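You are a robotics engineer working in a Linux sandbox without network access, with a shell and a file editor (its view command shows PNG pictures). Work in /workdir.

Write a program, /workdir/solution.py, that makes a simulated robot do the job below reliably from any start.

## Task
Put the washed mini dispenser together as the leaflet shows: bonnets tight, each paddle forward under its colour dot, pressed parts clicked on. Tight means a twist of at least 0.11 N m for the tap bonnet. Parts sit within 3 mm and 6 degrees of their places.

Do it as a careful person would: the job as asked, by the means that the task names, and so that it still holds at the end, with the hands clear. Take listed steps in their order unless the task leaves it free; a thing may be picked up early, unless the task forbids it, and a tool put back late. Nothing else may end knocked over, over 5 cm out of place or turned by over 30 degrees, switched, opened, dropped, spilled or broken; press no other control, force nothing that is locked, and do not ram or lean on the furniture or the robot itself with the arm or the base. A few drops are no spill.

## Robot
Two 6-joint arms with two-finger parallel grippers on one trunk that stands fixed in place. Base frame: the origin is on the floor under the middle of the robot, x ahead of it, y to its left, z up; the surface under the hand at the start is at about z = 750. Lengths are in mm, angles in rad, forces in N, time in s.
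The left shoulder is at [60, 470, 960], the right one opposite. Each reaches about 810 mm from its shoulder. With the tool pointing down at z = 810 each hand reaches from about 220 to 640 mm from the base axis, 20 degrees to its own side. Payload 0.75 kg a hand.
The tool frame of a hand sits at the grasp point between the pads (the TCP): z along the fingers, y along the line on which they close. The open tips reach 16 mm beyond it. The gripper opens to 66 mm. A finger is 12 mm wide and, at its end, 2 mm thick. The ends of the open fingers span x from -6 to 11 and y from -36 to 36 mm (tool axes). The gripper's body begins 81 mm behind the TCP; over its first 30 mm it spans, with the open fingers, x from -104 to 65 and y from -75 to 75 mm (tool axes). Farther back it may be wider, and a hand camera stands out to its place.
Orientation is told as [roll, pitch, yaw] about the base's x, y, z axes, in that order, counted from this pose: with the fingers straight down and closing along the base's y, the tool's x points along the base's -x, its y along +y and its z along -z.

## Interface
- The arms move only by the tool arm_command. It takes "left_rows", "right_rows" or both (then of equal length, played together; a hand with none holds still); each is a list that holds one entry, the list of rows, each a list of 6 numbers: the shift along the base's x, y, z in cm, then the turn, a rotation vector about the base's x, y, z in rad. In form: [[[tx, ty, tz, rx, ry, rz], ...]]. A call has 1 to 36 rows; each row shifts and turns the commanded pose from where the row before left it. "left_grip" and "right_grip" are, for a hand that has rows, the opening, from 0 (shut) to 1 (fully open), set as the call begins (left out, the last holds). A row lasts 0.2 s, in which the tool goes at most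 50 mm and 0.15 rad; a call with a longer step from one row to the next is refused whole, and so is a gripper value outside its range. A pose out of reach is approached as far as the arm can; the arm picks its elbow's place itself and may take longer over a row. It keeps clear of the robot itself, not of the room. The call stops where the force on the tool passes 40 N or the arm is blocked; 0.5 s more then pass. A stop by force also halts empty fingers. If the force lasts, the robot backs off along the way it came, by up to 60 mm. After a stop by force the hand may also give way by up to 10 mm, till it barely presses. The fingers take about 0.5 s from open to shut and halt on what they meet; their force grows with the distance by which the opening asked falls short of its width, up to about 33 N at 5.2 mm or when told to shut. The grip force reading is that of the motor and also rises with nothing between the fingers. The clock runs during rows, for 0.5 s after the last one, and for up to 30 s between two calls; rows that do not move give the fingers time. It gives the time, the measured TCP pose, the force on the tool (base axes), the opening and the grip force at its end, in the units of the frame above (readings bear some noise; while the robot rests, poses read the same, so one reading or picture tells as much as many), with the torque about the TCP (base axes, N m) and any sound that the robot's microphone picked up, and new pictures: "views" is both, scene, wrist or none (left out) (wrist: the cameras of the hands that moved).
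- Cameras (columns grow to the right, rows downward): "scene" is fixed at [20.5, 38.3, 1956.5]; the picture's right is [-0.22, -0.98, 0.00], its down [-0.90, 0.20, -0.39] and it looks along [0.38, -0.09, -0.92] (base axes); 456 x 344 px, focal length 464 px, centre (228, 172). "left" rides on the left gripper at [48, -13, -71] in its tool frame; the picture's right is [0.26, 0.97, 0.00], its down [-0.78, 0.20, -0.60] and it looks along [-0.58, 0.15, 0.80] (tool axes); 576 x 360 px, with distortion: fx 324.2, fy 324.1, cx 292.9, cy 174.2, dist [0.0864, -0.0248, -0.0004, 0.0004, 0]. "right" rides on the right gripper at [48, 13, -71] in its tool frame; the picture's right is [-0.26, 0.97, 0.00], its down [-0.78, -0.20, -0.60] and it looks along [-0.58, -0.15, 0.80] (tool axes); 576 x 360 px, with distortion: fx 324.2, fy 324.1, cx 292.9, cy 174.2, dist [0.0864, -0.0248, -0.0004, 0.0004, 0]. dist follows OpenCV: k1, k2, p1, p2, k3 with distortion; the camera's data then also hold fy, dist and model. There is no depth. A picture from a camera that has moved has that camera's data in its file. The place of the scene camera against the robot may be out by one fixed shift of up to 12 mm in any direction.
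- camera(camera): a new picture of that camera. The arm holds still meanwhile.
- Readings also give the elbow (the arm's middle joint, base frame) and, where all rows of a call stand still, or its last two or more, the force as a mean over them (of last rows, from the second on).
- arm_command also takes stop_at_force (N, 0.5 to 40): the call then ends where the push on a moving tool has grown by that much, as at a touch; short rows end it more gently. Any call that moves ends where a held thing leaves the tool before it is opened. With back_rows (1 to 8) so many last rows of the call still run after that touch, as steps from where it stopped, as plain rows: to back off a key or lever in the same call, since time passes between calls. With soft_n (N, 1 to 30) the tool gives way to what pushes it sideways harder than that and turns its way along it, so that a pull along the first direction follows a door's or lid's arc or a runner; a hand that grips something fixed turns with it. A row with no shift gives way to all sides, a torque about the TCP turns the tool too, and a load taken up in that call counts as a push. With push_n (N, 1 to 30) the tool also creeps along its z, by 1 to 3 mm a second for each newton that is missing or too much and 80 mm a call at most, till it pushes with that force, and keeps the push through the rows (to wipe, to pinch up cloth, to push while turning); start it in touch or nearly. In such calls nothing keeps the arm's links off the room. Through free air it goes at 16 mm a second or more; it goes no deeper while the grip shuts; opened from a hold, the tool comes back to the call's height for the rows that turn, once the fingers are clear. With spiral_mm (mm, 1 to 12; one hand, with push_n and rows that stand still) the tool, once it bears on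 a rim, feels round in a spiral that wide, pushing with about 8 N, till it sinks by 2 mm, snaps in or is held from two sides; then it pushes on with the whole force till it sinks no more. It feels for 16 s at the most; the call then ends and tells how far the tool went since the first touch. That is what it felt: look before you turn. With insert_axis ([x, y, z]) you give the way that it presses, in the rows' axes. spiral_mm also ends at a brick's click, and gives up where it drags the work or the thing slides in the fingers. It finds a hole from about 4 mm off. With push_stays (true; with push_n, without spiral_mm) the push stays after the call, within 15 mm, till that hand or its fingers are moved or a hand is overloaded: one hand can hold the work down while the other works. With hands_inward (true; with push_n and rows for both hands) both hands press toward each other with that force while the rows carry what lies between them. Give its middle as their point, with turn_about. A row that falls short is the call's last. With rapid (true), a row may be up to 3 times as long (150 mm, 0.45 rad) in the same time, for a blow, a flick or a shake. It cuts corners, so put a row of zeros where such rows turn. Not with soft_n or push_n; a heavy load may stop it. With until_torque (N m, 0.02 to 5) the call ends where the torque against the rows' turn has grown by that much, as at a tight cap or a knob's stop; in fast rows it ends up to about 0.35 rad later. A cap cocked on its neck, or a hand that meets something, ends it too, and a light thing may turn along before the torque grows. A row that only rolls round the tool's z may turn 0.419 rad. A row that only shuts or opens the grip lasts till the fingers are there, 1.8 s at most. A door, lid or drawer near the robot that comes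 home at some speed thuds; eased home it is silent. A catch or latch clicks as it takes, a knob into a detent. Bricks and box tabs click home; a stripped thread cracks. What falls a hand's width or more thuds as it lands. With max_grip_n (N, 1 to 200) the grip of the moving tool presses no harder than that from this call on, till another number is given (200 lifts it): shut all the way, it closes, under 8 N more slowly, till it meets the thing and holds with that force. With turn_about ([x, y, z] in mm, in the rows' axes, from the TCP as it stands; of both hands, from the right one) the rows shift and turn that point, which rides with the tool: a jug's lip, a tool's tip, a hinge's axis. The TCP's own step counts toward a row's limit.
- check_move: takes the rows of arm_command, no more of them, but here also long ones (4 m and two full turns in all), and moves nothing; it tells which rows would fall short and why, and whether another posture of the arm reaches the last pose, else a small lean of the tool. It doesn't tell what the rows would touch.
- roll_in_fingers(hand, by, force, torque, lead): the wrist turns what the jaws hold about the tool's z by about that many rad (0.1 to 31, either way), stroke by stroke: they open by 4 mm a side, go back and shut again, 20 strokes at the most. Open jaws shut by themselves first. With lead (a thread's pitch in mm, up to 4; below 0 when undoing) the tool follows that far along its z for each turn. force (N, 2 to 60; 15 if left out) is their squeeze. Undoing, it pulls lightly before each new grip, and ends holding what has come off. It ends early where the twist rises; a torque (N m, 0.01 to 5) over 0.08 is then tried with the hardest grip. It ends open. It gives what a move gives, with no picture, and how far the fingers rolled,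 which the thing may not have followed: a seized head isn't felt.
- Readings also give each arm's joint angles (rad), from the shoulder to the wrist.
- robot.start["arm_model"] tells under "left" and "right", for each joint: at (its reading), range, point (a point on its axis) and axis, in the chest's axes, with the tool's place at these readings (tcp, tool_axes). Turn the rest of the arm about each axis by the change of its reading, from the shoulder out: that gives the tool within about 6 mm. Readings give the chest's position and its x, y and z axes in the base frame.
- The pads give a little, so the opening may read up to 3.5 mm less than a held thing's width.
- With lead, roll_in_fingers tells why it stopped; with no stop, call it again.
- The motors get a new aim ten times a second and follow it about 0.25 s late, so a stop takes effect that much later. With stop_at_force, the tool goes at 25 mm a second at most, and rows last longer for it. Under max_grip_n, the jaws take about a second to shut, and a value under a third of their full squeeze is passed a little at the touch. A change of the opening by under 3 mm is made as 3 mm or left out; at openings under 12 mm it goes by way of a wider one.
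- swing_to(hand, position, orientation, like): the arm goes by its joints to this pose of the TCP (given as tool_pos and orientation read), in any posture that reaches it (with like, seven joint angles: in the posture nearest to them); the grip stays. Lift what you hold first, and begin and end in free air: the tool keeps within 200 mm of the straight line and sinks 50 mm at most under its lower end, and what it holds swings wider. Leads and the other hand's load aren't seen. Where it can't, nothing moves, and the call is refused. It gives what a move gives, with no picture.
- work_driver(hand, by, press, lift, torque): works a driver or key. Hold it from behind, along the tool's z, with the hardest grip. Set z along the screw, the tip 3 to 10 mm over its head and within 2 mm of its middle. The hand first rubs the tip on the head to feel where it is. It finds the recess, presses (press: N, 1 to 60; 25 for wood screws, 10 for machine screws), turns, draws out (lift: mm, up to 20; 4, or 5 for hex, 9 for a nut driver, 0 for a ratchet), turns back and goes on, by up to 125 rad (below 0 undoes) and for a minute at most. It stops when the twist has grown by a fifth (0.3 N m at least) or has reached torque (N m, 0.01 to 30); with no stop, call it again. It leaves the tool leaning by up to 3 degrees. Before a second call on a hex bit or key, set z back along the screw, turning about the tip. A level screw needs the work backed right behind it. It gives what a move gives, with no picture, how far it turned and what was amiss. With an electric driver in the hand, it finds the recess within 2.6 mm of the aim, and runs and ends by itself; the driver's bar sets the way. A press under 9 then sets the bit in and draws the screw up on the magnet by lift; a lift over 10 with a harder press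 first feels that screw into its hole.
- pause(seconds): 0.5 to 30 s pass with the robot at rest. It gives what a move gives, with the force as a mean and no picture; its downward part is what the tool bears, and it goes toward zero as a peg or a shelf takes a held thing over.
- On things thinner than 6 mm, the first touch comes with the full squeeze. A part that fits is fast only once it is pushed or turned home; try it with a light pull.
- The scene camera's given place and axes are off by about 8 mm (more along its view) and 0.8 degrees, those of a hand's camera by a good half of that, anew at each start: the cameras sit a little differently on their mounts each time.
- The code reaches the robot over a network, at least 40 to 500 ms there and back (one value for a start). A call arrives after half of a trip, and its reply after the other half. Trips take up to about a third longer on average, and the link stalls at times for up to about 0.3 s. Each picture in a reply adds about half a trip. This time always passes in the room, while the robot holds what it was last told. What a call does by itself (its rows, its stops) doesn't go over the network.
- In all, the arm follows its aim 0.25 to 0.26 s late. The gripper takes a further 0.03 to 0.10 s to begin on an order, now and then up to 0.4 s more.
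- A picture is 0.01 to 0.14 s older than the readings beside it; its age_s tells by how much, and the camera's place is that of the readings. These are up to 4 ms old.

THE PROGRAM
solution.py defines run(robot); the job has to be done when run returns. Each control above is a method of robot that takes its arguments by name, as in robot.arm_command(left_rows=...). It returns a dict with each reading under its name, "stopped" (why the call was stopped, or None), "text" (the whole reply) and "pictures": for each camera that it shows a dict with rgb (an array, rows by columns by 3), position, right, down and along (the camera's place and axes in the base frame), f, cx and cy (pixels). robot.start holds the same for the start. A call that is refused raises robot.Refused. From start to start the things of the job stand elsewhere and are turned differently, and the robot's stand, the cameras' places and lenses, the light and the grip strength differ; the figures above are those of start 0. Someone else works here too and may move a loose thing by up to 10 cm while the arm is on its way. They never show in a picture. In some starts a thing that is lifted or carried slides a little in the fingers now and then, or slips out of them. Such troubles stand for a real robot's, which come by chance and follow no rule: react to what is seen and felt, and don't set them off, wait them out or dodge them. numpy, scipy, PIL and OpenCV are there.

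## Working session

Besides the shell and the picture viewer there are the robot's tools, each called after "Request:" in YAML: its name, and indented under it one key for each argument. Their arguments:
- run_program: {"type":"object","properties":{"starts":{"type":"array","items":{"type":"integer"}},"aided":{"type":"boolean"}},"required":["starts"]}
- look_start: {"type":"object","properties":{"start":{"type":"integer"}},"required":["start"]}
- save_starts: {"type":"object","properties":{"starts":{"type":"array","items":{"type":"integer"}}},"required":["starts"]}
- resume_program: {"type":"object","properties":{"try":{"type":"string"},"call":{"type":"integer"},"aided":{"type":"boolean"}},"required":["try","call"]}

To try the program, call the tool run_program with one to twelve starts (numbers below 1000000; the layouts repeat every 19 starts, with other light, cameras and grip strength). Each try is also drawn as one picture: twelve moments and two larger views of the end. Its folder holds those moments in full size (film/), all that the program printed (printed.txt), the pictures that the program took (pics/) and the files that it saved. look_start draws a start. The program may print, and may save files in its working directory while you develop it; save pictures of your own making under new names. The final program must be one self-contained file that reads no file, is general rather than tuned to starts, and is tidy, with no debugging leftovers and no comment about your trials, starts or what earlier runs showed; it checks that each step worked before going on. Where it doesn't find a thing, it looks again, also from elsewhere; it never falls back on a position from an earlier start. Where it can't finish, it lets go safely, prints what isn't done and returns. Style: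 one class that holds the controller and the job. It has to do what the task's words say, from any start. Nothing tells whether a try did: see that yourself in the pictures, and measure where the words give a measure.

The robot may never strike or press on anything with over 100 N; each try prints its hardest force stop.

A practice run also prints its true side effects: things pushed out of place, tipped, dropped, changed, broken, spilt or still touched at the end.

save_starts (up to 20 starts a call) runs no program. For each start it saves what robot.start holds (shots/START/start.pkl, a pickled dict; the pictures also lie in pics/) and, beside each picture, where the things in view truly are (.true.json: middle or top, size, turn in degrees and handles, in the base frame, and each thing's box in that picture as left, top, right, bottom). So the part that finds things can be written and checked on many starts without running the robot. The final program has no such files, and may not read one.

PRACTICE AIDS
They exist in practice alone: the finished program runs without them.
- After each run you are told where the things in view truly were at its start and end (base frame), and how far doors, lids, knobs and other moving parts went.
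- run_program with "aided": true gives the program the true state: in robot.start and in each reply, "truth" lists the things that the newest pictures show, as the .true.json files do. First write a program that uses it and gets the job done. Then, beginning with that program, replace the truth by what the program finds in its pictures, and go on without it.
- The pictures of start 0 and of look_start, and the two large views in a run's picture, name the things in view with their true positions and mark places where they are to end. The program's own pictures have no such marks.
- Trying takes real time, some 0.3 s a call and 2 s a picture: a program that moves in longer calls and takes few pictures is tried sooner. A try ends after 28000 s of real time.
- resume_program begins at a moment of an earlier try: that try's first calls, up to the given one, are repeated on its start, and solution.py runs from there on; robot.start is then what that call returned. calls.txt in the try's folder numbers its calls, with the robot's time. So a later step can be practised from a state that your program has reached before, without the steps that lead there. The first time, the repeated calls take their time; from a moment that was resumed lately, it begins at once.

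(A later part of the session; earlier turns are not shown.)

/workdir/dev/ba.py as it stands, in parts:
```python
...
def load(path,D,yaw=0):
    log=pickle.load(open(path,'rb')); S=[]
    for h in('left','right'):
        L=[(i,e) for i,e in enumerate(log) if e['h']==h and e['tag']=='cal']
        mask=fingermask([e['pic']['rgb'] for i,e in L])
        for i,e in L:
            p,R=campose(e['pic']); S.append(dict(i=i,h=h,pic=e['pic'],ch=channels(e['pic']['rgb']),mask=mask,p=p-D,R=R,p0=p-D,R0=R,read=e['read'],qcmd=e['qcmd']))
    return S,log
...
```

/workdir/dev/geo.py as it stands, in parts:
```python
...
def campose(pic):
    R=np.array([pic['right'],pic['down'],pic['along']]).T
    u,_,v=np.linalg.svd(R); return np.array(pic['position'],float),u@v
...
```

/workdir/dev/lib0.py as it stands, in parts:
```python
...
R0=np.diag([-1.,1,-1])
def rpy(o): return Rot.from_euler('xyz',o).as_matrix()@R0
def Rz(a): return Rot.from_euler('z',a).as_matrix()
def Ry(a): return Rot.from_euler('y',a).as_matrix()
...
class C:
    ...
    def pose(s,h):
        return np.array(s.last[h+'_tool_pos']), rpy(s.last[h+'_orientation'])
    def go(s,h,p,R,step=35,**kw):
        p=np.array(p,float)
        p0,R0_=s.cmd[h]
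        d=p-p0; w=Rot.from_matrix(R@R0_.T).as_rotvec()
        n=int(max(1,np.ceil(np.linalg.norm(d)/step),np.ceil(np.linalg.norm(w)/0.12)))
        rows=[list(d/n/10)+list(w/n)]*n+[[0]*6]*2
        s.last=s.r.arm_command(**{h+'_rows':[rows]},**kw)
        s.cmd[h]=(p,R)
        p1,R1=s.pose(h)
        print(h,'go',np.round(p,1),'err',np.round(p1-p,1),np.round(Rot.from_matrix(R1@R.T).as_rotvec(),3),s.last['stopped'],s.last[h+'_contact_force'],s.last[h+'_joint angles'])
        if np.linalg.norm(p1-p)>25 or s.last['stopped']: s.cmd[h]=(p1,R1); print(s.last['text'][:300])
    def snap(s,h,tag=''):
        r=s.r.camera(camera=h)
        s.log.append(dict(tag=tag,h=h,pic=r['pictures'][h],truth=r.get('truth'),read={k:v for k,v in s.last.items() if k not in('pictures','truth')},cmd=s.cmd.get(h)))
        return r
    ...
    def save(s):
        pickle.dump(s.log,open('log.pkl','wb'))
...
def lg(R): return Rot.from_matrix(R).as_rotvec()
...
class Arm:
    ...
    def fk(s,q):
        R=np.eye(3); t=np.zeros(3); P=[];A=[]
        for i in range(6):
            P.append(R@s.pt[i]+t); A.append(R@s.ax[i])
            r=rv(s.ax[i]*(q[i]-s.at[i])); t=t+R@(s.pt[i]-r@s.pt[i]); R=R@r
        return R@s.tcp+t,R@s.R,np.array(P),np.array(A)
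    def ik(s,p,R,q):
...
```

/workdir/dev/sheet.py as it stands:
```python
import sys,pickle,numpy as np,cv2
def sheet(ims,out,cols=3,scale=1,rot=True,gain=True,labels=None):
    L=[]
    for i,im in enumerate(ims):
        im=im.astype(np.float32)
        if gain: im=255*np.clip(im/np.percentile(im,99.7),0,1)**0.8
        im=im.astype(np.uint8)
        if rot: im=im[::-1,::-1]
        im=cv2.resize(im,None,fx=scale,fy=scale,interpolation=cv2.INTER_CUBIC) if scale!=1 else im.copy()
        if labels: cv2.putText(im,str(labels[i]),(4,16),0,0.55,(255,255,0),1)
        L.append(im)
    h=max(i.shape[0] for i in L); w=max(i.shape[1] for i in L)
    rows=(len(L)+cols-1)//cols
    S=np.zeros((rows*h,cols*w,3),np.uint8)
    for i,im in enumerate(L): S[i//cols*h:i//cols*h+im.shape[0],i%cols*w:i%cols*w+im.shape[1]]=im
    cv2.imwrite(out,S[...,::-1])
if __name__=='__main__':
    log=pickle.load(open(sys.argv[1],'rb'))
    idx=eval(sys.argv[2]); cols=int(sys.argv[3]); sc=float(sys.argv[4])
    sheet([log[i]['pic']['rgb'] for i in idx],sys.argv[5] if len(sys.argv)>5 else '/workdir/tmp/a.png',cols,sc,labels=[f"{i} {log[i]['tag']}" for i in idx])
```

```bash
cd /workdir/dev; cat > t6.py <<'EOF'
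import sys; sys.path.insert(0,'.')
from lib0 import *
from geo import campose
np.set_printoptions(linewidth=200,suppress=True,precision=2)
def data(st,D,h):
    g,S=pickle.load(open(f'ba{st}.pkl','rb')); start=pickle.load(open(f'../runs/005_start{st}/log.pkl','rb'))[0]['start']
    arm=Arm(start,h)
    pic=start['pictures'][h]; p0=np.array(start[h+'_tool_pos']); Rt=rpy(start[h+'_orientation']); cp,cR=campose(pic); c=Rt.T@(cp-p0); A=Rt.T@cR
    out=[]
    for sh in S:
        if sh['h']!=h or len(sh['obs'][0])<80: continue
        q=np.array(sh['read'][h+'_joint angles'])[J]; p,R,P,Ax=arm.fk(q)
        Rr=sh['R0']@A.T; pr=sh['p0']+D-Rr@c
        Rtr=sh['R']@A.T; ptr=sh['p']+D-Rtr@c
        out.append(dict(q=q,p=pr,R=Rr,P=P,Ax=Ax,dp=ptr-pr,dw=lg(Rtr@Rr.T),lag=q-sh['qcmd'],c=c))
    return out
def tau(d):
    P,Ax,p=d['P'],d['Ax'],d['p']
    cm=[(1,0.8,(P[1]+P[2])/2),(2,0.32,(P[2]+P[3])/2),(3,0.41,(P[3]+P[4])/2),(4,0.12,(P[4]+P[5])/2),(5,0.6,P[5]+(p-P[5])*0.1)]
    return np.array([sum(Ax[j]@np.cross((x-P[j])/1000,[0,0,-9.81*m]) for k,m,x in cm if k>=j) for j in range(6)])
def fit(F,y,name,sc=1):
    A=np.vstack(F); y=np.concatenate(y); x=np.linalg.solve(A.T@A+1e-9*np.eye(A.shape[1]),A.T@y); r=(A@x-y).reshape(-1,3)*sc
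    print('  ',name,'rms',np.sqrt((r**2).mean(0)),'x',x*sc)
    return r
if __name__=='__main__':
  for st,D in((0,[501,-90,750.]),(11,[451,-90,750.])):
    for h in('right','left'):
        L=data(st,D,h); print(st,h,len(L))
        dw=[d['dw'] for d in L]; dp=[d['dp'] for d in L]
        fit([d['R'] for d in L],dw,'mount',57.3)
        fit([d['Ax'].T for d in L],dw,'joints',57.3)
        fit([np.c_[d['Ax'].T,d['R'][:,:2]] for d in L],dw,'joints+mount',57.3)
        fit([np.c_[d['Ax'].T,d['R'][:,:2],(d['Ax'].T*tau(d))[:,[1,2,3,4]]] for d in L],dw,'joints+mount+tau',57.3)
        fit([np.c_[d['Ax'].T,d['R'][:,:2],d['Ax'].T*d['q']] for d in L],dw,'joints+mount+gain',57.3)
        fit([np.c_[d['Ax'].T,d['R'][:,:2],d['Ax'].T*np.sign(d['lag'])] for d in L],dw,'joints+mount+lash',57.3)
        Jv=lambda d:np.cross(d['Ax'],d['p']-d['P']).T/57.3
        fit([d['R'] for d in L],dp,'p mount')
        fit([np.c_[d['R'],np.eye(3)] for d in L],dp,'p mount+const')
        fit([np.c_[d['R'],Jv(d)[:,:5]] for d in L],dp,'p mount+joints')
        fit([np.c_[d['R'],Jv(d)[:,:5],np.eye(3)] for d in L],dp,'p mount+joints+const')
        fit([np.c_[d['R'],Jv(d)[:,:5],(Jv(d)*tau(d))[:,1:5]] for d in L],dp,'p mount+joints+tau')
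EOF
python3 t6.py
```

```text
0 right 42
   mount rms [1.33 0.74 0.91] x [ 1.63 -2.76 -3.23]
   joints rms [0.34 0.23 0.21] x [ 0.66 -0.76 -0.76 -3.02 -0.59 -2.19]
   joints+mount rms [0.12 0.14 0.18] x [ 0.93 -0.47 -0.47 -2.7  -0.58 -1.93  0.21 -0.74]
   joints+mount+tau rms [0.11 0.13 0.18] x [ 0.93 -0.66 -0.66 -2.71 -0.57 -1.93  0.19 -0.7   0.06 -0.01 -0.16 -0.14]
   joints+mount+gain rms [0.11 0.13 0.14] x [ 0.98 -0.33 -0.33 -2.68 -0.92 -1.99  0.21 -0.69 -0.09  0.19 -0.06  0.29  0.03  0.2 ]
   joints+mount+lash rms [0.11 0.13 0.17] x [ 0.87 -0.51 -0.51 -2.73 -0.56 -1.97  0.12 -0.75  0.02 -0.03  0.05 -0.05 -0.08 -0.01]
   p mount rms [2.53 2.46 2.14] x [-0.56  4.37  3.25]
   p mount+const rms [0.97 2.14 1.9 ] x [ 1.05 -0.46 -1.18 -0.87  5.71 -4.48]
   p mount+joints rms [0.62 0.97 0.71] x [ 2.14  0.78  2.12  1.49  0.23  0.18 -3.02 -1.14]
   p mount+joints+const rms [0.33 0.44 0.59] x [ 1.66 -0.17  1.48  0.82 -0.49 -0.06 -2.61 -1.6  -4.9   1.67 -8.04]
   p mount+joints+tau rms [0.56 0.72 0.63] x [ 1.78  0.58  8.06  1.53 -0.91  0.99 -3.11 -1.53  0.04 -0.17  3.48  2.37]
0 left 14
   mount rms [0.38 0.28 0.37] x [ 0.64  0.51 -1.41]
   joints rms [0.09 0.16 0.11] x [ 0.4  -0.42 -0.42  0.82  1.41  1.37]
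   joints+mount rms [0.06 0.1  0.11] x [-0.13 -0.34 -0.34  0.87  1.5   0.89  0.17 -0.37]
   joints+mount+tau rms [0.04 0.09 0.1 ] x [-0.07 -0.54 -0.54  0.97  1.3   0.95  0.13 -0.25  0.07 -0.03 -0.69  0.55]
   joints+mount+gain rms [0.05 0.08 0.08] x [-1.12  0.05  0.05  1.01  2.    0.94  0.09 -0.31  0.97 -0.47 -0.55  0.45 -0.39  0.17]
   joints+mount+lash rms [0.06 0.1  0.1 ] x [-0.12 -0.32 -0.32  0.45  1.44  0.79  0.18 -0.38  0.12 -0.02 -0.05  0.45 -0.01  0.01]
   p mount rms [2.42 1.32 1.21] x [-1.96  5.95  5.57]
   p mount+const rms [0.47 0.76 0.87] x [-6.42  0.37  5.28  2.74  7.09 -0.94]
   p mount+joints rms [0.5  0.63 0.49] x [-5.9   1.49  4.8  -0.78 -0.16  0.18  1.05  0.98]
   p mount+joints+const rms [0.24 0.2  0.24] x [-6.44  1.42  3.02  0.01 -1.14  0.49  1.09  0.7   7.66  3.27 -9.7 ]
   p mount+joints+tau rms [0.44 0.39 0.3 ] x [-6.73  3.11 11.16 -0.57 -1.02  0.74  0.81  0.24 -0.   -0.04  3.66  4.37]
11 right 44
   mount rms [0.48 0.37 0.39] x [ 1.08 -0.79 -0.17]
   joints rms [0.32 0.23 0.2 ] x [-0.19 -0.43 -0.43 -1.36  0.38 -0.25]
   joints+mount rms [0.14 0.22 0.18] x [ 0.2  -0.22 -0.22 -1.    0.26  0.1   0.39 -0.41]
   joints+mount+tau rms [0.09 0.15 0.16] x [ 0.16 -1.59 -1.59 -1.    0.29  0.08  0.36 -0.29  0.02  0.76 -0.77 -1.78]
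   joints+mount+gain rms [0.08 0.14 0.14] x [ 0.08 -0.4  -0.4  -0.93 -1.08 -0.02  0.42 -0.33  0.    0.28  0.38  0.61  0.71  0.24]
   joints+mount+lash rms [0.15 0.2  0.17] x [ 0.18 -0.23 -0.23 -1.09  0.22  0.12  0.32 -0.34 -0.04 -0.02 -0.05  0.05 -0.13 -0.02]
   p mount rms [1.29 1.17 0.85] x [-0.47 -0.38 -0.9 ]
   p mount+const rms [0.54 0.44 0.66] x [ 0.09 -0.76 -6.09  1.09  1.13 -5.26]
   p mount+joints rms [0.7  0.59 0.79] x [ 0.22 -0.55 -3.75  0.07  0.26  0.23 -0.29 -0.53]
   p mount+joints+const rms [0.46 0.47 0.6 ] x [-0.03 -0.64 -6.59  0.21 -0.09 -0.15 -0.25  0.17  1.82  0.66 -7.26]
   p mount+joints+tau rms [0.46 0.41 0.6 ] x [-0.11 -0.92 -0.39  0.14  0.17  0.07 -0.35 -0.27 -0.03 -0.05  2.22  2.6 ]
11 left 14
   mount rms [1.42 0.82 1.06] x [-1.52 -4.36  3.89]
   joints rms [0.25 0.37 0.23] x [ 0.63 -0.7  -0.7  -3.36 -2.32 -2.78]
   joints+mount rms [0.08 0.15 0.14] x [ 1.09 -0.4  -0.4  -3.11 -1.78 -2.27 -0.07 -1.15]
   joints+mount+tau rms [0.06 0.15 0.13] x [ 1.17 -1.9  -1.9  -3.2  -1.56 -2.18 -0.02 -1.22  0.03  0.8   0.31 -1.03]
   joints+mount+gain rms [0.07 0.14 0.13] x [ 0.88 -0.77 -0.77 -3.2  -1.98 -2.31 -0.01 -1.24  0.15  0.67  0.39 -0.22  0.21  0.1 ]
   joints+mount+lash rms [0.07 0.14 0.13] x [ 1.08 -0.49 -0.49 -3.13 -1.71 -2.37 -0.01 -1.08 -0.06 -0.04  0.07  0.04  0.03  0.03]
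   p mount rms [5.67 2.71 3.9 ] x [ -5.76 -15.77   1.13]
   p mount+const rms [1.7  2.3  2.43] x [  3.02  -0.1   -2.07  -7.98 -17.25  -3.48]
   p mount+joints rms [0.66 0.83 0.7 ] x [ 3.26 -5.81  2.43  1.92  0.55 -0.35 -3.32 -2.46]
   p mount+joints+const rms [0.36 0.5  0.64] x [ 2.57 -3.74  1.27  0.94 -0.26 -0.48 -2.75 -2.6  -8.33 -3.3  -9.45]
   p mount+joints+tau rms [0.63 0.58 0.76] x [ 2.34 -5.27  9.48  2.06 -0.9   0.5  -3.61 -2.79  0.05 -0.1   3.81  2.32]
```

```bash
cd /workdir
sed -i "s/^        print(h,'go'.*$/        pass/; s/; print(s.last\['text'\]\[:300\])/; print('short',h,p,p1)/" dev/lib0.py
cat dev/lib0.py > solution.py; cat >> solution.py <<'EOF'
def run(robot):
    c=C(robot); out=[]
    c.go('left',[300,330,1000],R0)
    c.go('right',[280,-300,1050],R0)
    h='right'; arm=Arm(robot.start,h)
    def step(q,n=1,z=0):
        p,R,_,_=arm.fk(q); p0,R0_=c.cmd[h]
        rows=[list((p-p0)/n/10)+list(lg(R@R0_.T)/n)]*n+[[0]*6]*z
        c.last=robot.arm_command(**{h+'_rows':[rows]}); c.cmd[h]=(p,R)
        out.append((q.copy(),np.array(c.last[h+'_joint angles'])[J],c.pose(h),c.last[h+'_contact_force'],c.last['t']))
    for P,tilt in (([330,-130,1020],0),([420,-330,900],0.6)):
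        c.go(h,[300,-300,1030],R0)
        R=Rz(0.7)@Ry(-tilt)@R0
        c.go(h,P,R)
        q,e=arm.ik(np.array(P),R,np.array(c.last[h+'_joint angles'])[J])
        d=np.array([2,4,-5,4,4,4])*1e-3
        for k in list(range(0,13))+list(range(12,-13,-1))+list(range(-12,8)):
            step(q+k*d)
        for k in range(3):
            c.last=robot.pause(seconds=3); out.append((out[-1][0],np.array(c.last[h+'_joint angles'])[J],c.pose(h),c.last[h+'_contact_force'],c.last['t']))
        for k,n in((-12,1),(12,1),(-12,3),(12,3),(-12,10),(12,10)):
            step(q+k*d,n); step(q+k*d)
    c.go(h,[300,-300,1030],R0)
    r=robot.check_move(right_rows=[[[30,20,0,0,0,0]]]); print(r)
    for h,y in(('right',-200),('left',120)):
        c.go(h,[260,y,1000],Ry(-0.3)@R0)
        c.go(h,[300,y*0.5,900],Ry(-0.1)@R0) if h=='left' else None
        for g in (1,0.8,0.6,0.45,0.3,0.15,0):
            c.last=robot.arm_command(**{h+'_rows':[[[0]*6]*3],h+'_grip':g}); c.snap(h,'fing %.1f'%c.last[h+'_gripper_width'])
    c.log[0]['start']=dict(robot.start); c.log[0]['out']=out
    c.save()
EOF
```

```text
(no output)
```

Request:
run_program:
  starts: [6]

```text
start 6: the program crashed; ended at 138 s after 143 calls; force stops 0; side effects: none; picture: runs/006_start6/film.png
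truly, at the start (base frame, mm): mini dispenser middle [600.0, -40.0, 870.0], turned -90.0 degrees; bottle collar middle [500.0, 210.0, 778.0], turned -90.0 degrees; tap plunger middle [444.0, -228.0, 780.0], turned -87.0 degrees; tap spring middle [447.0, -278.0, 763.0], turned -87.0 degrees; tap plunger middle [506.0, -224.0, 780.0], turned -87.0 degrees; tap spring middle [557.0, -242.0, 763.0], turned 171.0 degrees; drip pan middle [670.0, -327.0, 766.0], turned -87.0 degrees; drip grille middle [584.0, -332.0, 769.0], turned -87.0 degrees; tank baffle middle [640.0, 200.0, 771.0], turned -90.0 degrees; bottle spike middle [495.0, 345.0, 773.0], turned -90.0 degrees; air filter middle [605.0, 335.0, 764.0], turned -90.0 degrees; tap bonnet middle [450.0, -334.0, 767.0], turned -87.0 degrees; red paddle middle [486.0, -390.0, 764.0], turned -87.0 degrees; tap bonnet middle [512.0, -330.0, 767.0], turned -87.0 degrees; blue paddle middle [489.0, -449.0, 764.0], turned -87.0 degrees; parts tray middle [555.0, 255.0, 756.0], turned -90.0 degrees
truly, at the end (base frame, mm): mini dispenser middle [600.0, -40.0, 870.0], turned -90.0 degrees; bottle collar middle [500.0, 210.0, 778.0], turned -90.0 degrees; tap plunger middle [444.0, -228.0, 780.0], turned -87.0 degrees; tap spring middle [447.0, -278.0, 763.0], turned -87.0 degrees; tap plunger middle [506.0, -224.0, 780.0], turned -87.0 degrees; tap spring middle [557.0, -242.0, 763.0], turned 171.0 degrees; drip pan middle [670.0, -327.0, 766.0], turned -87.0 degrees; drip grille middle [584.0, -332.0, 769.0], turned -87.0 degrees; tank baffle middle [640.0, 200.0, 771.0], turned -90.0 degrees; bottle spike middle [495.0, 345.0, 773.0], turned -90.0 degrees; air filter middle [605.0, 335.0, 764.0], turned -90.0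 degrees; tap bonnet middle [450.0, -334.0, 767.0], turned -87.0 degrees; red paddle middle [486.0, -390.0, 764.0], turned -87.0 degrees; tap bonnet middle [512.0, -330.0, 767.0], turned -87.0 degrees; blue paddle middle [489.0, -449.0, 764.0], turned -87.0 degrees; parts tray middle [562.0, -333.0, 756.0], turned -87.0 degrees
Traceback (most recent call last):
  File "solution.py", line 118, in run
    step(q+k*d,n); step(q+k*d)
    ~~~~^^^^^^^^^
  File "solution.py", line 105, in step
    c.last=robot.arm_command(**{h+'_rows':[rows]}); c.cmd[h]=(p,R)
           ~~~~~~~~~~~~~~~~~^^^^^^^^^^^^^^^^^^^^^^
Refused: row 1 steps farther than a row can; nothing moved
```

```bash
cd /workdir/dev; python3 -c "
from lib0 import *
np.set_printoptions(linewidth=200,suppress=True,precision=1)
log=pickle.load(open('../runs/006_start6/log.pkl','rb')); out=log[0]['out']; arm=Arm(log[0]['start'],'right')
for i,(qc,q,(p,R),f,t) in enumerate(out[:73]):
    if i%73==0: q0=qc
    q2,_=arm.ik(p,R,q)
    if i%2==0 or i>56: print(i,((qc-q0)*1000).round().astype(int),'lag',((q-qc)*1000).round().astype(int),(q2-qc)*1000,f,t)
for i in (85,110,130,133,135,137,139,141,143,145):
    qc,q,(p,R),f,t=out[i]; print(i,qc*1000,((q-qc)*1000).round().astype(int),f)
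"; python3 sheet.py ../runs/006_start6/log.pkl "[0,2,4,5,6,7,9,11,13]" 3 1
```

```text
Traceback (most recent call last):
  File "<string>", line 4, in <module>
    log=pickle.load(open('../runs/006_start6/log.pkl','rb')); out=log[0]['out']; arm=Arm(log[0]['start'],'right')
                    ~~~~^^^^^^^^^^^^^^^^^^^^^^^^^^^^^^^^^^^
FileNotFoundError: [Errno 2] No such file or directory: '../runs/006_start6/log.pkl'
Traceback (most recent call last):
  File "/workdir/dev/sheet.py", line 18, in <module>
    log=pickle.load(open(sys.argv[1],'rb'))
                    ~~~~^^^^^^^^^^^^^^^^^^
FileNotFoundError: [Errno 2] No such file or directory: '../runs/006_start6/log.pkl'
```

View /workdir/tmp/a.png

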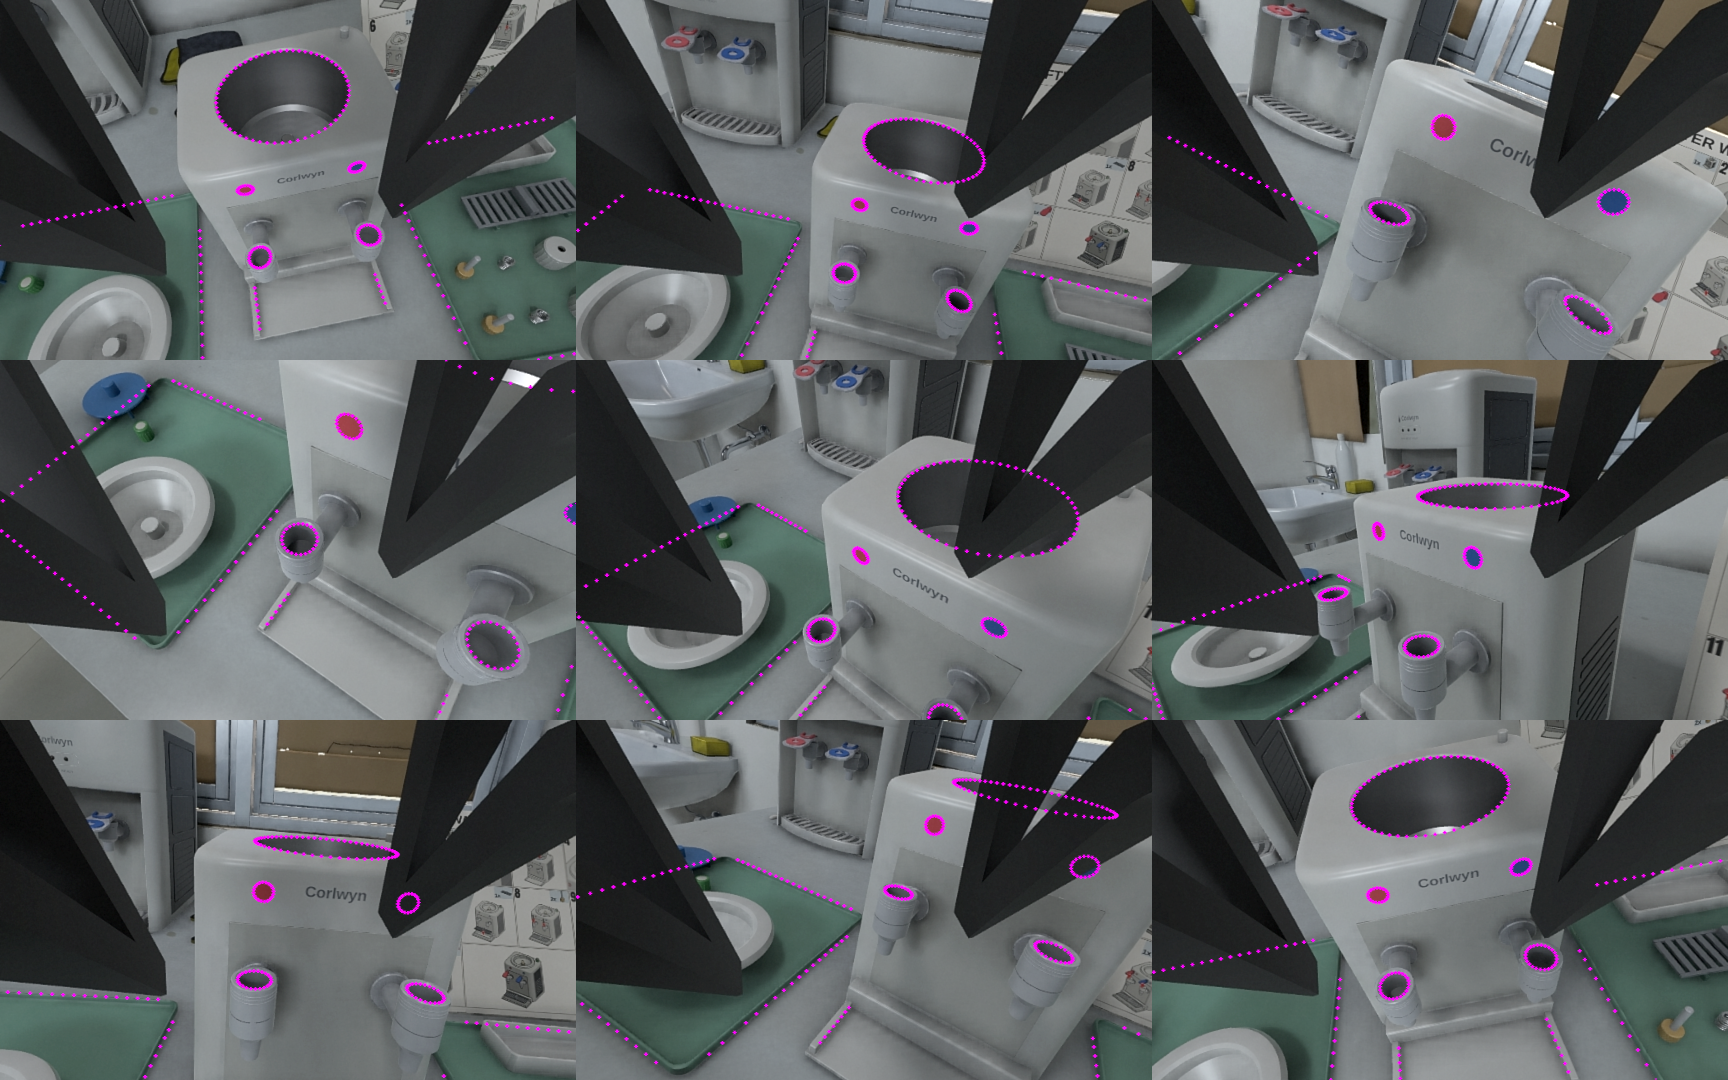

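```bash
cd /workdir; sed -i 's/for k,n in((-12,1),(12,1),(-12,3),(12,3),(-12,10),(12,10)):/for k,n in((-5,2),(12,2),(-12,4),(12,4),(-12,12),(12,12)):/' solution.py
```

```text
(no output)
```

Request:
run_program:
  starts: [6]
  aided: true

```text
start 6: the program ran to its end; ended at 182 s after 185 calls; force stops 0; side effects: none; picture: runs/007_start6/film.png
truly, at the start (base frame, mm): mini dispenser middle [600.0, -40.0, 870.0], turned -90.0 degrees; bottle collar middle [500.0, 210.0, 778.0], turned -90.0 degrees; tap plunger middle [444.0, -228.0, 780.0], turned -87.0 degrees; tap spring middle [447.0, -278.0, 763.0], turned -87.0 degrees; tap plunger middle [506.0, -224.0, 780.0], turned -87.0 degrees; tap spring middle [557.0, -242.0, 763.0], turned 171.0 degrees; drip pan middle [670.0, -327.0, 766.0], turned -87.0 degrees; drip grille middle [584.0, -332.0, 769.0], turned -87.0 degrees; tank baffle middle [640.0, 200.0, 771.0], turned -90.0 degrees; bottle spike middle [495.0, 345.0, 773.0], turned -90.0 degrees; air filter middle [605.0, 335.0, 764.0], turned -90.0 degrees; tap bonnet middle [450.0, -334.0, 767.0], turned -87.0 degrees; red paddle middle [486.0, -390.0, 764.0], turned -87.0 degrees; tap bonnet middle [512.0, -330.0, 767.0], turned -87.0 degrees; blue paddle middle [489.0, -449.0, 764.0], turned -87.0 degrees; parts tray middle [555.0, 255.0, 756.0], turned -90.0 degrees
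truly, at the end (base frame, mm): mini dispenser middle [600.0, -40.0, 870.0], turned -90.0 degrees; bottle collar middle [500.0, 210.0, 778.0], turned -90.0 degrees; tap plunger middle [444.0, -228.0, 780.0], turned -87.0 degrees; tap spring middle [447.0, -278.0, 763.0], turned -87.0 degrees; tap plunger middle [506.0, -224.0, 780.0], turned -87.0 degrees; drip pan middle [670.0, -327.0, 766.0], turned -87.0 degrees; drip grille middle [584.0, -332.0, 769.0], turned -87.0 degrees; tank baffle middle [640.0, 200.0, 771.0], turned -90.0 degrees; bottle spike middle [495.0, 345.0, 773.0], turned -90.0 degrees; air filter middle [605.0, 335.0, 764.0], turned -90.0 degrees; tap bonnet middle [450.0, -334.0, 767.0], turned -87.0 degrees; red paddle middle [486.0, -390.0, 764.0], turned -87.0 degrees; tap bonnet middle [512.0, -330.0, 767.0], turned -87.0 degrees; blue paddle middle [489.0, -449.0, 764.0], turned -87.0 degrees; parts tray middle [555.0, 255.0, 756.0], turned -90.0 degrees; parts tray middle [562.0, -333.0, 756.0], turned -87.0 degrees
o clear posture reaches the last pose from here)', 'right hand would fall short': 'row 1 (row 1: the arm is stretched; short by 110.0 mm and 0.0 rad; no clear posture reaches the last pose from here)', 'truth': [{'name': 'mini dispenser', 'centre': [600.0, -40.0, 870.0], 'size': [200.0, 251.0, 239.0], 'yaw': -90.0, 'tilt': 0, 'foot_top_z': [750.0, 989.0]}, {'name': 'bottle collar', 'centre': [500.0, 210.0, 778.0], 'size': [156.0, 156.0, 48.0], 'yaw': -90.0, 'tilt': 0, 'foot_top_z': [754.0, 802.0]}, {'name': 'tap plunger', 'centre': [444.0, -228.0, 780.0], 'size': [18.0, 18.0, 52.0], 'yaw': -87.0, 'tilt': 0, 'foot_top_z': [754.0, 806.0]}, {'name': 'tap spring', 'centre': [447.0, -278.0, 763.0], 'size': [14.0, 14.0, 18.0], 'yaw':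 -87.0, 'tilt': 0, 'foot_top_z': [754.0, 772.0]}, {'name': 'tap plunger', 'centre': [506.0, -224.0, 780.0], 'size': [18.0, 18.0, 52.0], 'yaw': -87.0, 'tilt': 0, 'foot_top_z': [754.0, 806.0]}, {'name': 'tap spring', 'centre': [557.0, -242.0, 763.0], 'size': [14.0, 14.0, 18.0], 'yaw': 171.0, 'tilt': 0, 'foot_top_z': [754.0, 772.0]}, {'name': 'drip pan', 'centre': [670.0, -327.0, 766.0], 'size': [150.0, 58.0, 24.0], 'yaw': -87.0, 'tilt': 0, 'foot_top_z': [754.0, 778.0]}, {'name': 'drip grille', 'centre': [584.0, -332.0, 769.0], 'size': [141.0, 49.0, 14.0], 'yaw': -87.0, 'tilt': 0, 'foot_top_z': [762.0, 776.0]}, {'name': 'tank baffle', 'centre': [640.0, 200.0, 771.0], 'size': [96.0, 96.0, 35.0], 'yaw': -90.0, 'tilt': 0, 'foot_top_z': [754.0, 789.0]}, {'name': 'bottle spike', 'centre': [495.0, 345.0, 773.0], 'size': [27.0, 27.0, 39.0], 'yaw': -90.0, 'tilt': 0, 'foot_top_z': [754.0, 793.0]}, {'name': 'air filter', 'centre': [605.0, 335.0, 764.0], 'size': [20.0, 20.0, 20.0], 'yaw': -90.0, 'tilt': 0, 'foot_top_z': [754.0, 774.0]}, {'name': 'tap bonnet', 'centre': [450.0, -334.0, 767.0], 'size': [33.0, 33.0, 26.0], 'yaw': -87.0, 'tilt': 0, 'foot_top_z': [754.0, 780.0]}, {'name': 'red paddle', 'centre': [486.0, -390.0, 764.0], 'size': [28.0, 57.0, 20.0], 'yaw': -87.0, 'tilt': 0, 'foot_top_z': [754.0, 774.0]}, {'name': 'tap bonnet', 'centre': [512.0, -330.0, 767.0], 'size': [33.0, 33.0, 26.0], 'yaw': -87.0, 'tilt': 0, 'foot_top_z': [754.0, 780.0]}, {'name': 'blue paddle', 'centre': [489.0, -449.0, 764.0], 'size': [28.0, 57.0, 20.0], 'yaw': -87.0, 'tilt': 0, 'foot_top_z': [754.0, 774.0]}, {'name': 'parts tray', 'centre': [555.0, 255.0, 756.0], 'size': [290.0, 300.0, 12.0], 'yaw': -90.0, 'tilt': 0, 'foot_top_z': [750.0, 762.0]}], 'pictures': {}}
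```

```bash
cd /workdir/dev; python3 -c "
from lib0 import *
np.set_printoptions(linewidth=200,suppress=True,precision=1)
log=pickle.load(open('../runs/007_start6/log.pkl','rb')); out=log[0]['out']; arm=Arm(log[0]['start'],'right')
for i,(qc,q,(p,R),f,t) in enumerate(out[:73]):
    if i%73==0: q0=qc
    q2,_=arm.ik(p,R,q)
    if i%2==0 or i>56: print(i,((qc-q0)*1000).round().astype(int),'lag',((q-qc)*1000).round().astype(int),(q2-qc)*1000,f,t)
for i in (85,110,130,133,135,137,139,141,143,145):
    qc,q,(p,R),f,t=out[i]; print(i,qc*1000,((q-qc)*1000).round().astype(int),f)
"; python3 sheet.py ../runs/007_start6/log.pkl "[0,2,4,5,6,7,9,11,13]" 3 1
```

```text
0 [0 0 0 0 0 0] lag [ -6 -12  20  10  -5  -2] [ -6.  -11.5  18.9   9.6  -5.3  -1.5] [-3.3, -4.9, 0.1] 8.4
2 [  4   8 -10   8   8   8] lag [ -7 -17  24   6 -10  -6] [ -7.2 -16.3  24.5   5.2  -9.7  -6.9] [-5.4, -8.4, -2.5] 9.9
4 [  8  16 -20  16  16  16] lag [ -7 -14  20   5  -7  -9] [ -6.1 -14.3  20.3   3.6  -7.9  -7.9] [-6.6, -8.3, -3.1] 11.4
6 [ 12  24 -30  24  24  24] lag [ -6 -13  18   4  -7  -3] [ -6.6 -13.4  19.2   3.5  -6.4  -4.5] [-6.3, -8.4, -3.8] 12.9
8 [ 16  32 -40  32  32  32] lag [ -5 -16  23   5  -9  -6] [ -5.4 -14.9  23.1   4.   -9.6  -6.3] [-6.4, -9.0, -3.3] 14.4
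10 [ 20  40 -50  40  40  40] lag [ -9 -14  21   5  -5  -3] [ -8.3 -12.3  19.9   6.3  -3.5  -4.9] [-6.9, -9.6, -4.9] 15.9
12 [ 24  48 -60  48  48  48] lag [ -8 -15  22   8 -10  -6] [ -8.1 -14.5  23.4   7.  -10.   -6.6] [-5.6, -8.4, -3.5] 17.5
14 [ 22  44 -55  44  44  44] lag [-6 -9 13 12 -4  0] [-5.4 -9.1 15.9 11.  -5.  -1.9] [-3.3, -6.0, -2.7] 19.0
16 [ 18  36 -45  36  36  36] lag [-5 -1  3 13  6 -6] [-3.9 -0.6  4.3 13.2  4.  -6.3] [0.4, 1.2, 2.7] 20.5
18 [ 14  28 -35  28  28  28] lag [-3  7  2 12  3 -2] [-2.1  7.3  3.6 11.9  3.1 -2.8] [3.8, 5.6, 3.0] 22.0
20 [ 10  20 -25  20  20  20] lag [-4 15 10 15 -3 -1] [-2.9 15.7  9.4 15.2 -1.8 -0.1] [6.3, 9.3, 2.2] 23.5
22 [  6  12 -15  12  12  12] lag [-2 23 10 12 -3  4] [-3.  24.2  8.4 13.1 -2.1  2.9] [7.5, 11.2, 2.4] 25.0
24 [ 2  4 -5  4  4  4] lag [-3 27  4 12  1 -2] [-3.8 27.2  4.6 12.7  1.6 -2.6] [7.2, 8.7, 1.8] 26.6
26 [-2 -4  5 -4 -4 -4] lag [-6 23  8 14 -3 -1] [-4.9 23.1  8.8 13.9 -4.4 -1.6] [4.8, 7.0, -0.1] 28.1
28 [ -6 -12  15 -12 -12 -12] lag [-2 30 -2 12  5 -2] [-2.8 29.2 -0.1 13.4  4.1 -4. ] [6.7, 9.9, 3.2] 29.6
30 [-10 -20  25 -20 -20 -20] lag [-3 29  2 10  2  1] [-2.8 27.9  1.8 10.7  1.3  0.8] [7.2, 9.3, 1.5] 31.1
32 [-14 -28  35 -28 -28 -28] lag [-3 28 -1 12  5 -3] [-1.7 29.7 -1.2 11.   6.5 -3.5] [8.5, 10.2, 2.6] 32.6
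34 [-18 -36  45 -36 -36 -36] lag [-2 24  6 10 -1 -1] [-1.7 24.4  3.7 10.1  2.1 -0.5] [8.6, 10.2, 2.0] 34.1
36 [-22 -44  55 -44 -44 -44] lag [-2 27  1 13  4 -5] [-0.9 26.8  3.2 12.7  4.7 -4. ] [8.3, 9.4, 1.6] 35.6
38 [-24 -48  60 -48 -48 -48] lag [-3 29 -2 17  8 -4] [-3.3 30.4 -2.5 16.7  9.7 -4.5] [7.6, 9.1, 2.2] 37.2
40 [-20 -40  50 -40 -40 -40] lag [-7 21 10 10  0 -5] [-6.8 20.4 10.   9.4 -0.7 -4. ] [3.0, 2.3, -1.8] 38.7
42 [-16 -32  40 -32 -32 -32] lag [-6 13 18  2 -8 -6] [-4.8 12.6 18.   1.4 -6.7 -5.1] [-1.4, -2.2, -4.4] 40.2
44 [-12 -24  30 -24 -24 -24] lag [-10   3  19  10  -7  -7] [-8.7  3.4 20.8  9.5 -7.8 -5.5] [-4.0, -4.8, -4.3] 41.7
46 [ -8 -16  20 -16 -16 -16] lag [ -9  -5  24   9 -10 -10] [ -8.9  -4.4  25.2   8.5 -10.5 -10.3] [-4.0, -4.9, -4.2] 43.2
48 [-4 -8 10 -8 -8 -8] lag [ -8 -13  25  10 -11 -13] [ -8.6 -11.9  25.4   9.4 -10.8 -13.7] [-5.0, -7.3, -4.2] 44.8
50 [0 0 0 0 0 0] lag [-10 -14  20   7  -7  -9] [ -9.6 -14.3  21.7   6.9  -8.7  -8. ] [-6.2, -8.0, -4.1] 46.3
52 [  4   8 -10   8   8   8] lag [ -9 -10  16   8  -3 -10] [ -8.  -10.2  16.6   8.1  -3.4 -10.7] [-6.8, -8.5, -3.0] 47.9
54 [  8  16 -20  16  16  16] lag [ -7 -12  20   3  -7  -4] [ -7.1 -13.6  22.5   3.2  -7.6  -3.9] [-6.2, -8.4, -4.4] 49.5
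56 [ 12  24 -30  24  24  24] lag [-10 -17  23   7  -8  -8] [ -9.4 -16.   24.1   8.5  -8.7  -8.4] [-5.6, -9.2, -3.7] 51.0
57 [ 14  28 -35  28  28  28] lag [ -8 -16  23   7 -11  -9] [ -8.7 -14.9  22.1   7.   -9.4  -9.7] [-4.9, -6.9, -3.9] 51.7
58 [ 14  28 -35  28  28  28] lag [ -8 -14  21   7  -9  -9] [ -7.  -13.8  20.2   7.   -8.6  -8. ] [-4.4, -6.3, -2.2] 55.3
59 [ 14  28 -35  28  28  28] lag [ -6 -14  20   7  -9  -9] [ -6.2 -14.   20.2   6.5 -10.2  -9.2] [-4.0, -4.0, -2.0] 58.8
60 [ 14  28 -35  28  28  28] lag [ -6 -12  18   7  -9  -9] [ -6.7 -13.3  19.8   8.7 -10.   -9.8] [-3.4, -4.1, -0.4] 62.4
61 [-10 -20  25 -20 -20 -20] lag [-3 31 -4 15  9 -4] [-2.6 30.6 -4.1 14.4  8.9 -4.3] [7.2, 10.2, 2.5] 63.3
62 [-10 -20  25 -20 -20 -20] lag [-3 29 -4 13  8 -4] [-2.4 30.1 -3.8 13.4  9.1 -4.1] [7.3, 8.9, 3.1] 64.1
63 [ 24  48 -60  48  48  48] lag [ -9 -18  27   6 -13 -10] [ -7.8 -17.1  26.2   5.5 -11.8  -7.4] [-5.2, -8.7, -4.8] 65.1
64 [ 24  48 -60  48  48  48] lag [ -8 -17  25   8 -11  -8] [ -7.7 -17.3  26.1   7.4 -12.1  -7.3] [-5.9, -8.2, -2.9] 65.8
65 [-24 -48  60 -48 -48 -48] lag [ 0 25  1 13  4  3] [ 1.1 26.4  1.7 12.   5.5  4.5] [6.6, 9.1, 2.6] 67.2
66 [-24 -48  60 -48 -48 -48] lag [ 0 25  3 13  3  3] [ 0.3 25.6  3.4 12.   4.4  3.7] [7.2, 10.2, 2.7] 67.9
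67 [ 24  48 -60  48  48  48] lag [ -9 -18  27   6 -10  -6] [ -9.1 -18.7  27.2   6.   -9.4  -5.6] [-7.3, -9.0, -4.3] 69.3
68 [ 24  48 -60  48  48  48] lag [ -9 -18  25   6  -8  -4] [ -7.9 -17.9  25.8   6.1  -8.8  -4.3] [-4.6, -7.8, -3.6] 70.0
69 [-24 -48  60 -48 -48 -48] lag [-5 27  0 17  6 -3] [-4.4 27.6 -0.2 17.1  6.1 -1.5] [7.3, 10.1, 2.0] 73.0
70 [-24 -48  60 -48 -48 -48] lag [-5 27  0 17  6 -3] [-4.2 27.2  0.4 16.1  6.1 -1.2] [7.3, 9.6, 1.8] 73.8
71 [ 24  48 -60  48  48  48] lag [ -9 -15  24  10 -10  -4] [ -8.5 -15.7  24.9   9.  -11.   -3.1] [-6.6, -8.6, -4.0] 76.7
72 [ 24  48 -60  48  48  48] lag [ -8 -15  22  10  -8  -4] [ -8.3 -14.8  23.2   9.5  -8.3  -2.8] [-4.9, -7.8, -3.4] 77.5
85 [  265.4    32.5  2238.1   750.4   444.8 -1002.9] [-17 -16  20  27  14 -32] [-7.1, -2.8, 0.8]
110 [  217.4   -63.5  2358.1   654.4   348.8 -1098.9] [-16  14  -4  21  35 -30] [8.5, 3.8, -3.3]
130 [  255.4    12.5  2263.1   730.4   424.8 -1022.9] [-16 -16  18  17  20 -22] [-6.7, -2.0, -0.2]
133 [  255.4    12.5  2263.1   730.4   424.8 -1022.9] [-12 -15  11  10  20 -15] [-4.0, -1.9, 1.1]
135 [  231.4   -35.5  2323.1   682.4   376.8 -1070.9] [-16  12   2  30  30 -34] [7.8, 2.4, -3.4]
137 [  265.4    32.5  2238.1   750.4   444.8 -1002.9] [-22 -17  20  27  18 -44] [-7.6, -1.5, 0.3]
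139 [  217.4   -63.5  2358.1   654.4   348.8 -1098.9] [-15  14   2  28  30 -37] [8.3, 2.3, -2.0]
141 [  265.4    32.5  2238.1   750.4   444.8 -1002.9] [-17 -17  19  27  16 -42] [-6.5, -1.7, 0.7]
143 [  217.4   -63.5  2358.1   654.4   348.8 -1098.9] [-13  16  -2  20  30 -28] [8.8, 3.0, -2.1]
145 [  265.4    32.5  2238.1   750.4   444.8 -1002.9] [-17 -17  19  23  18 -30] [-7.4, -1.7, 0.8]
```

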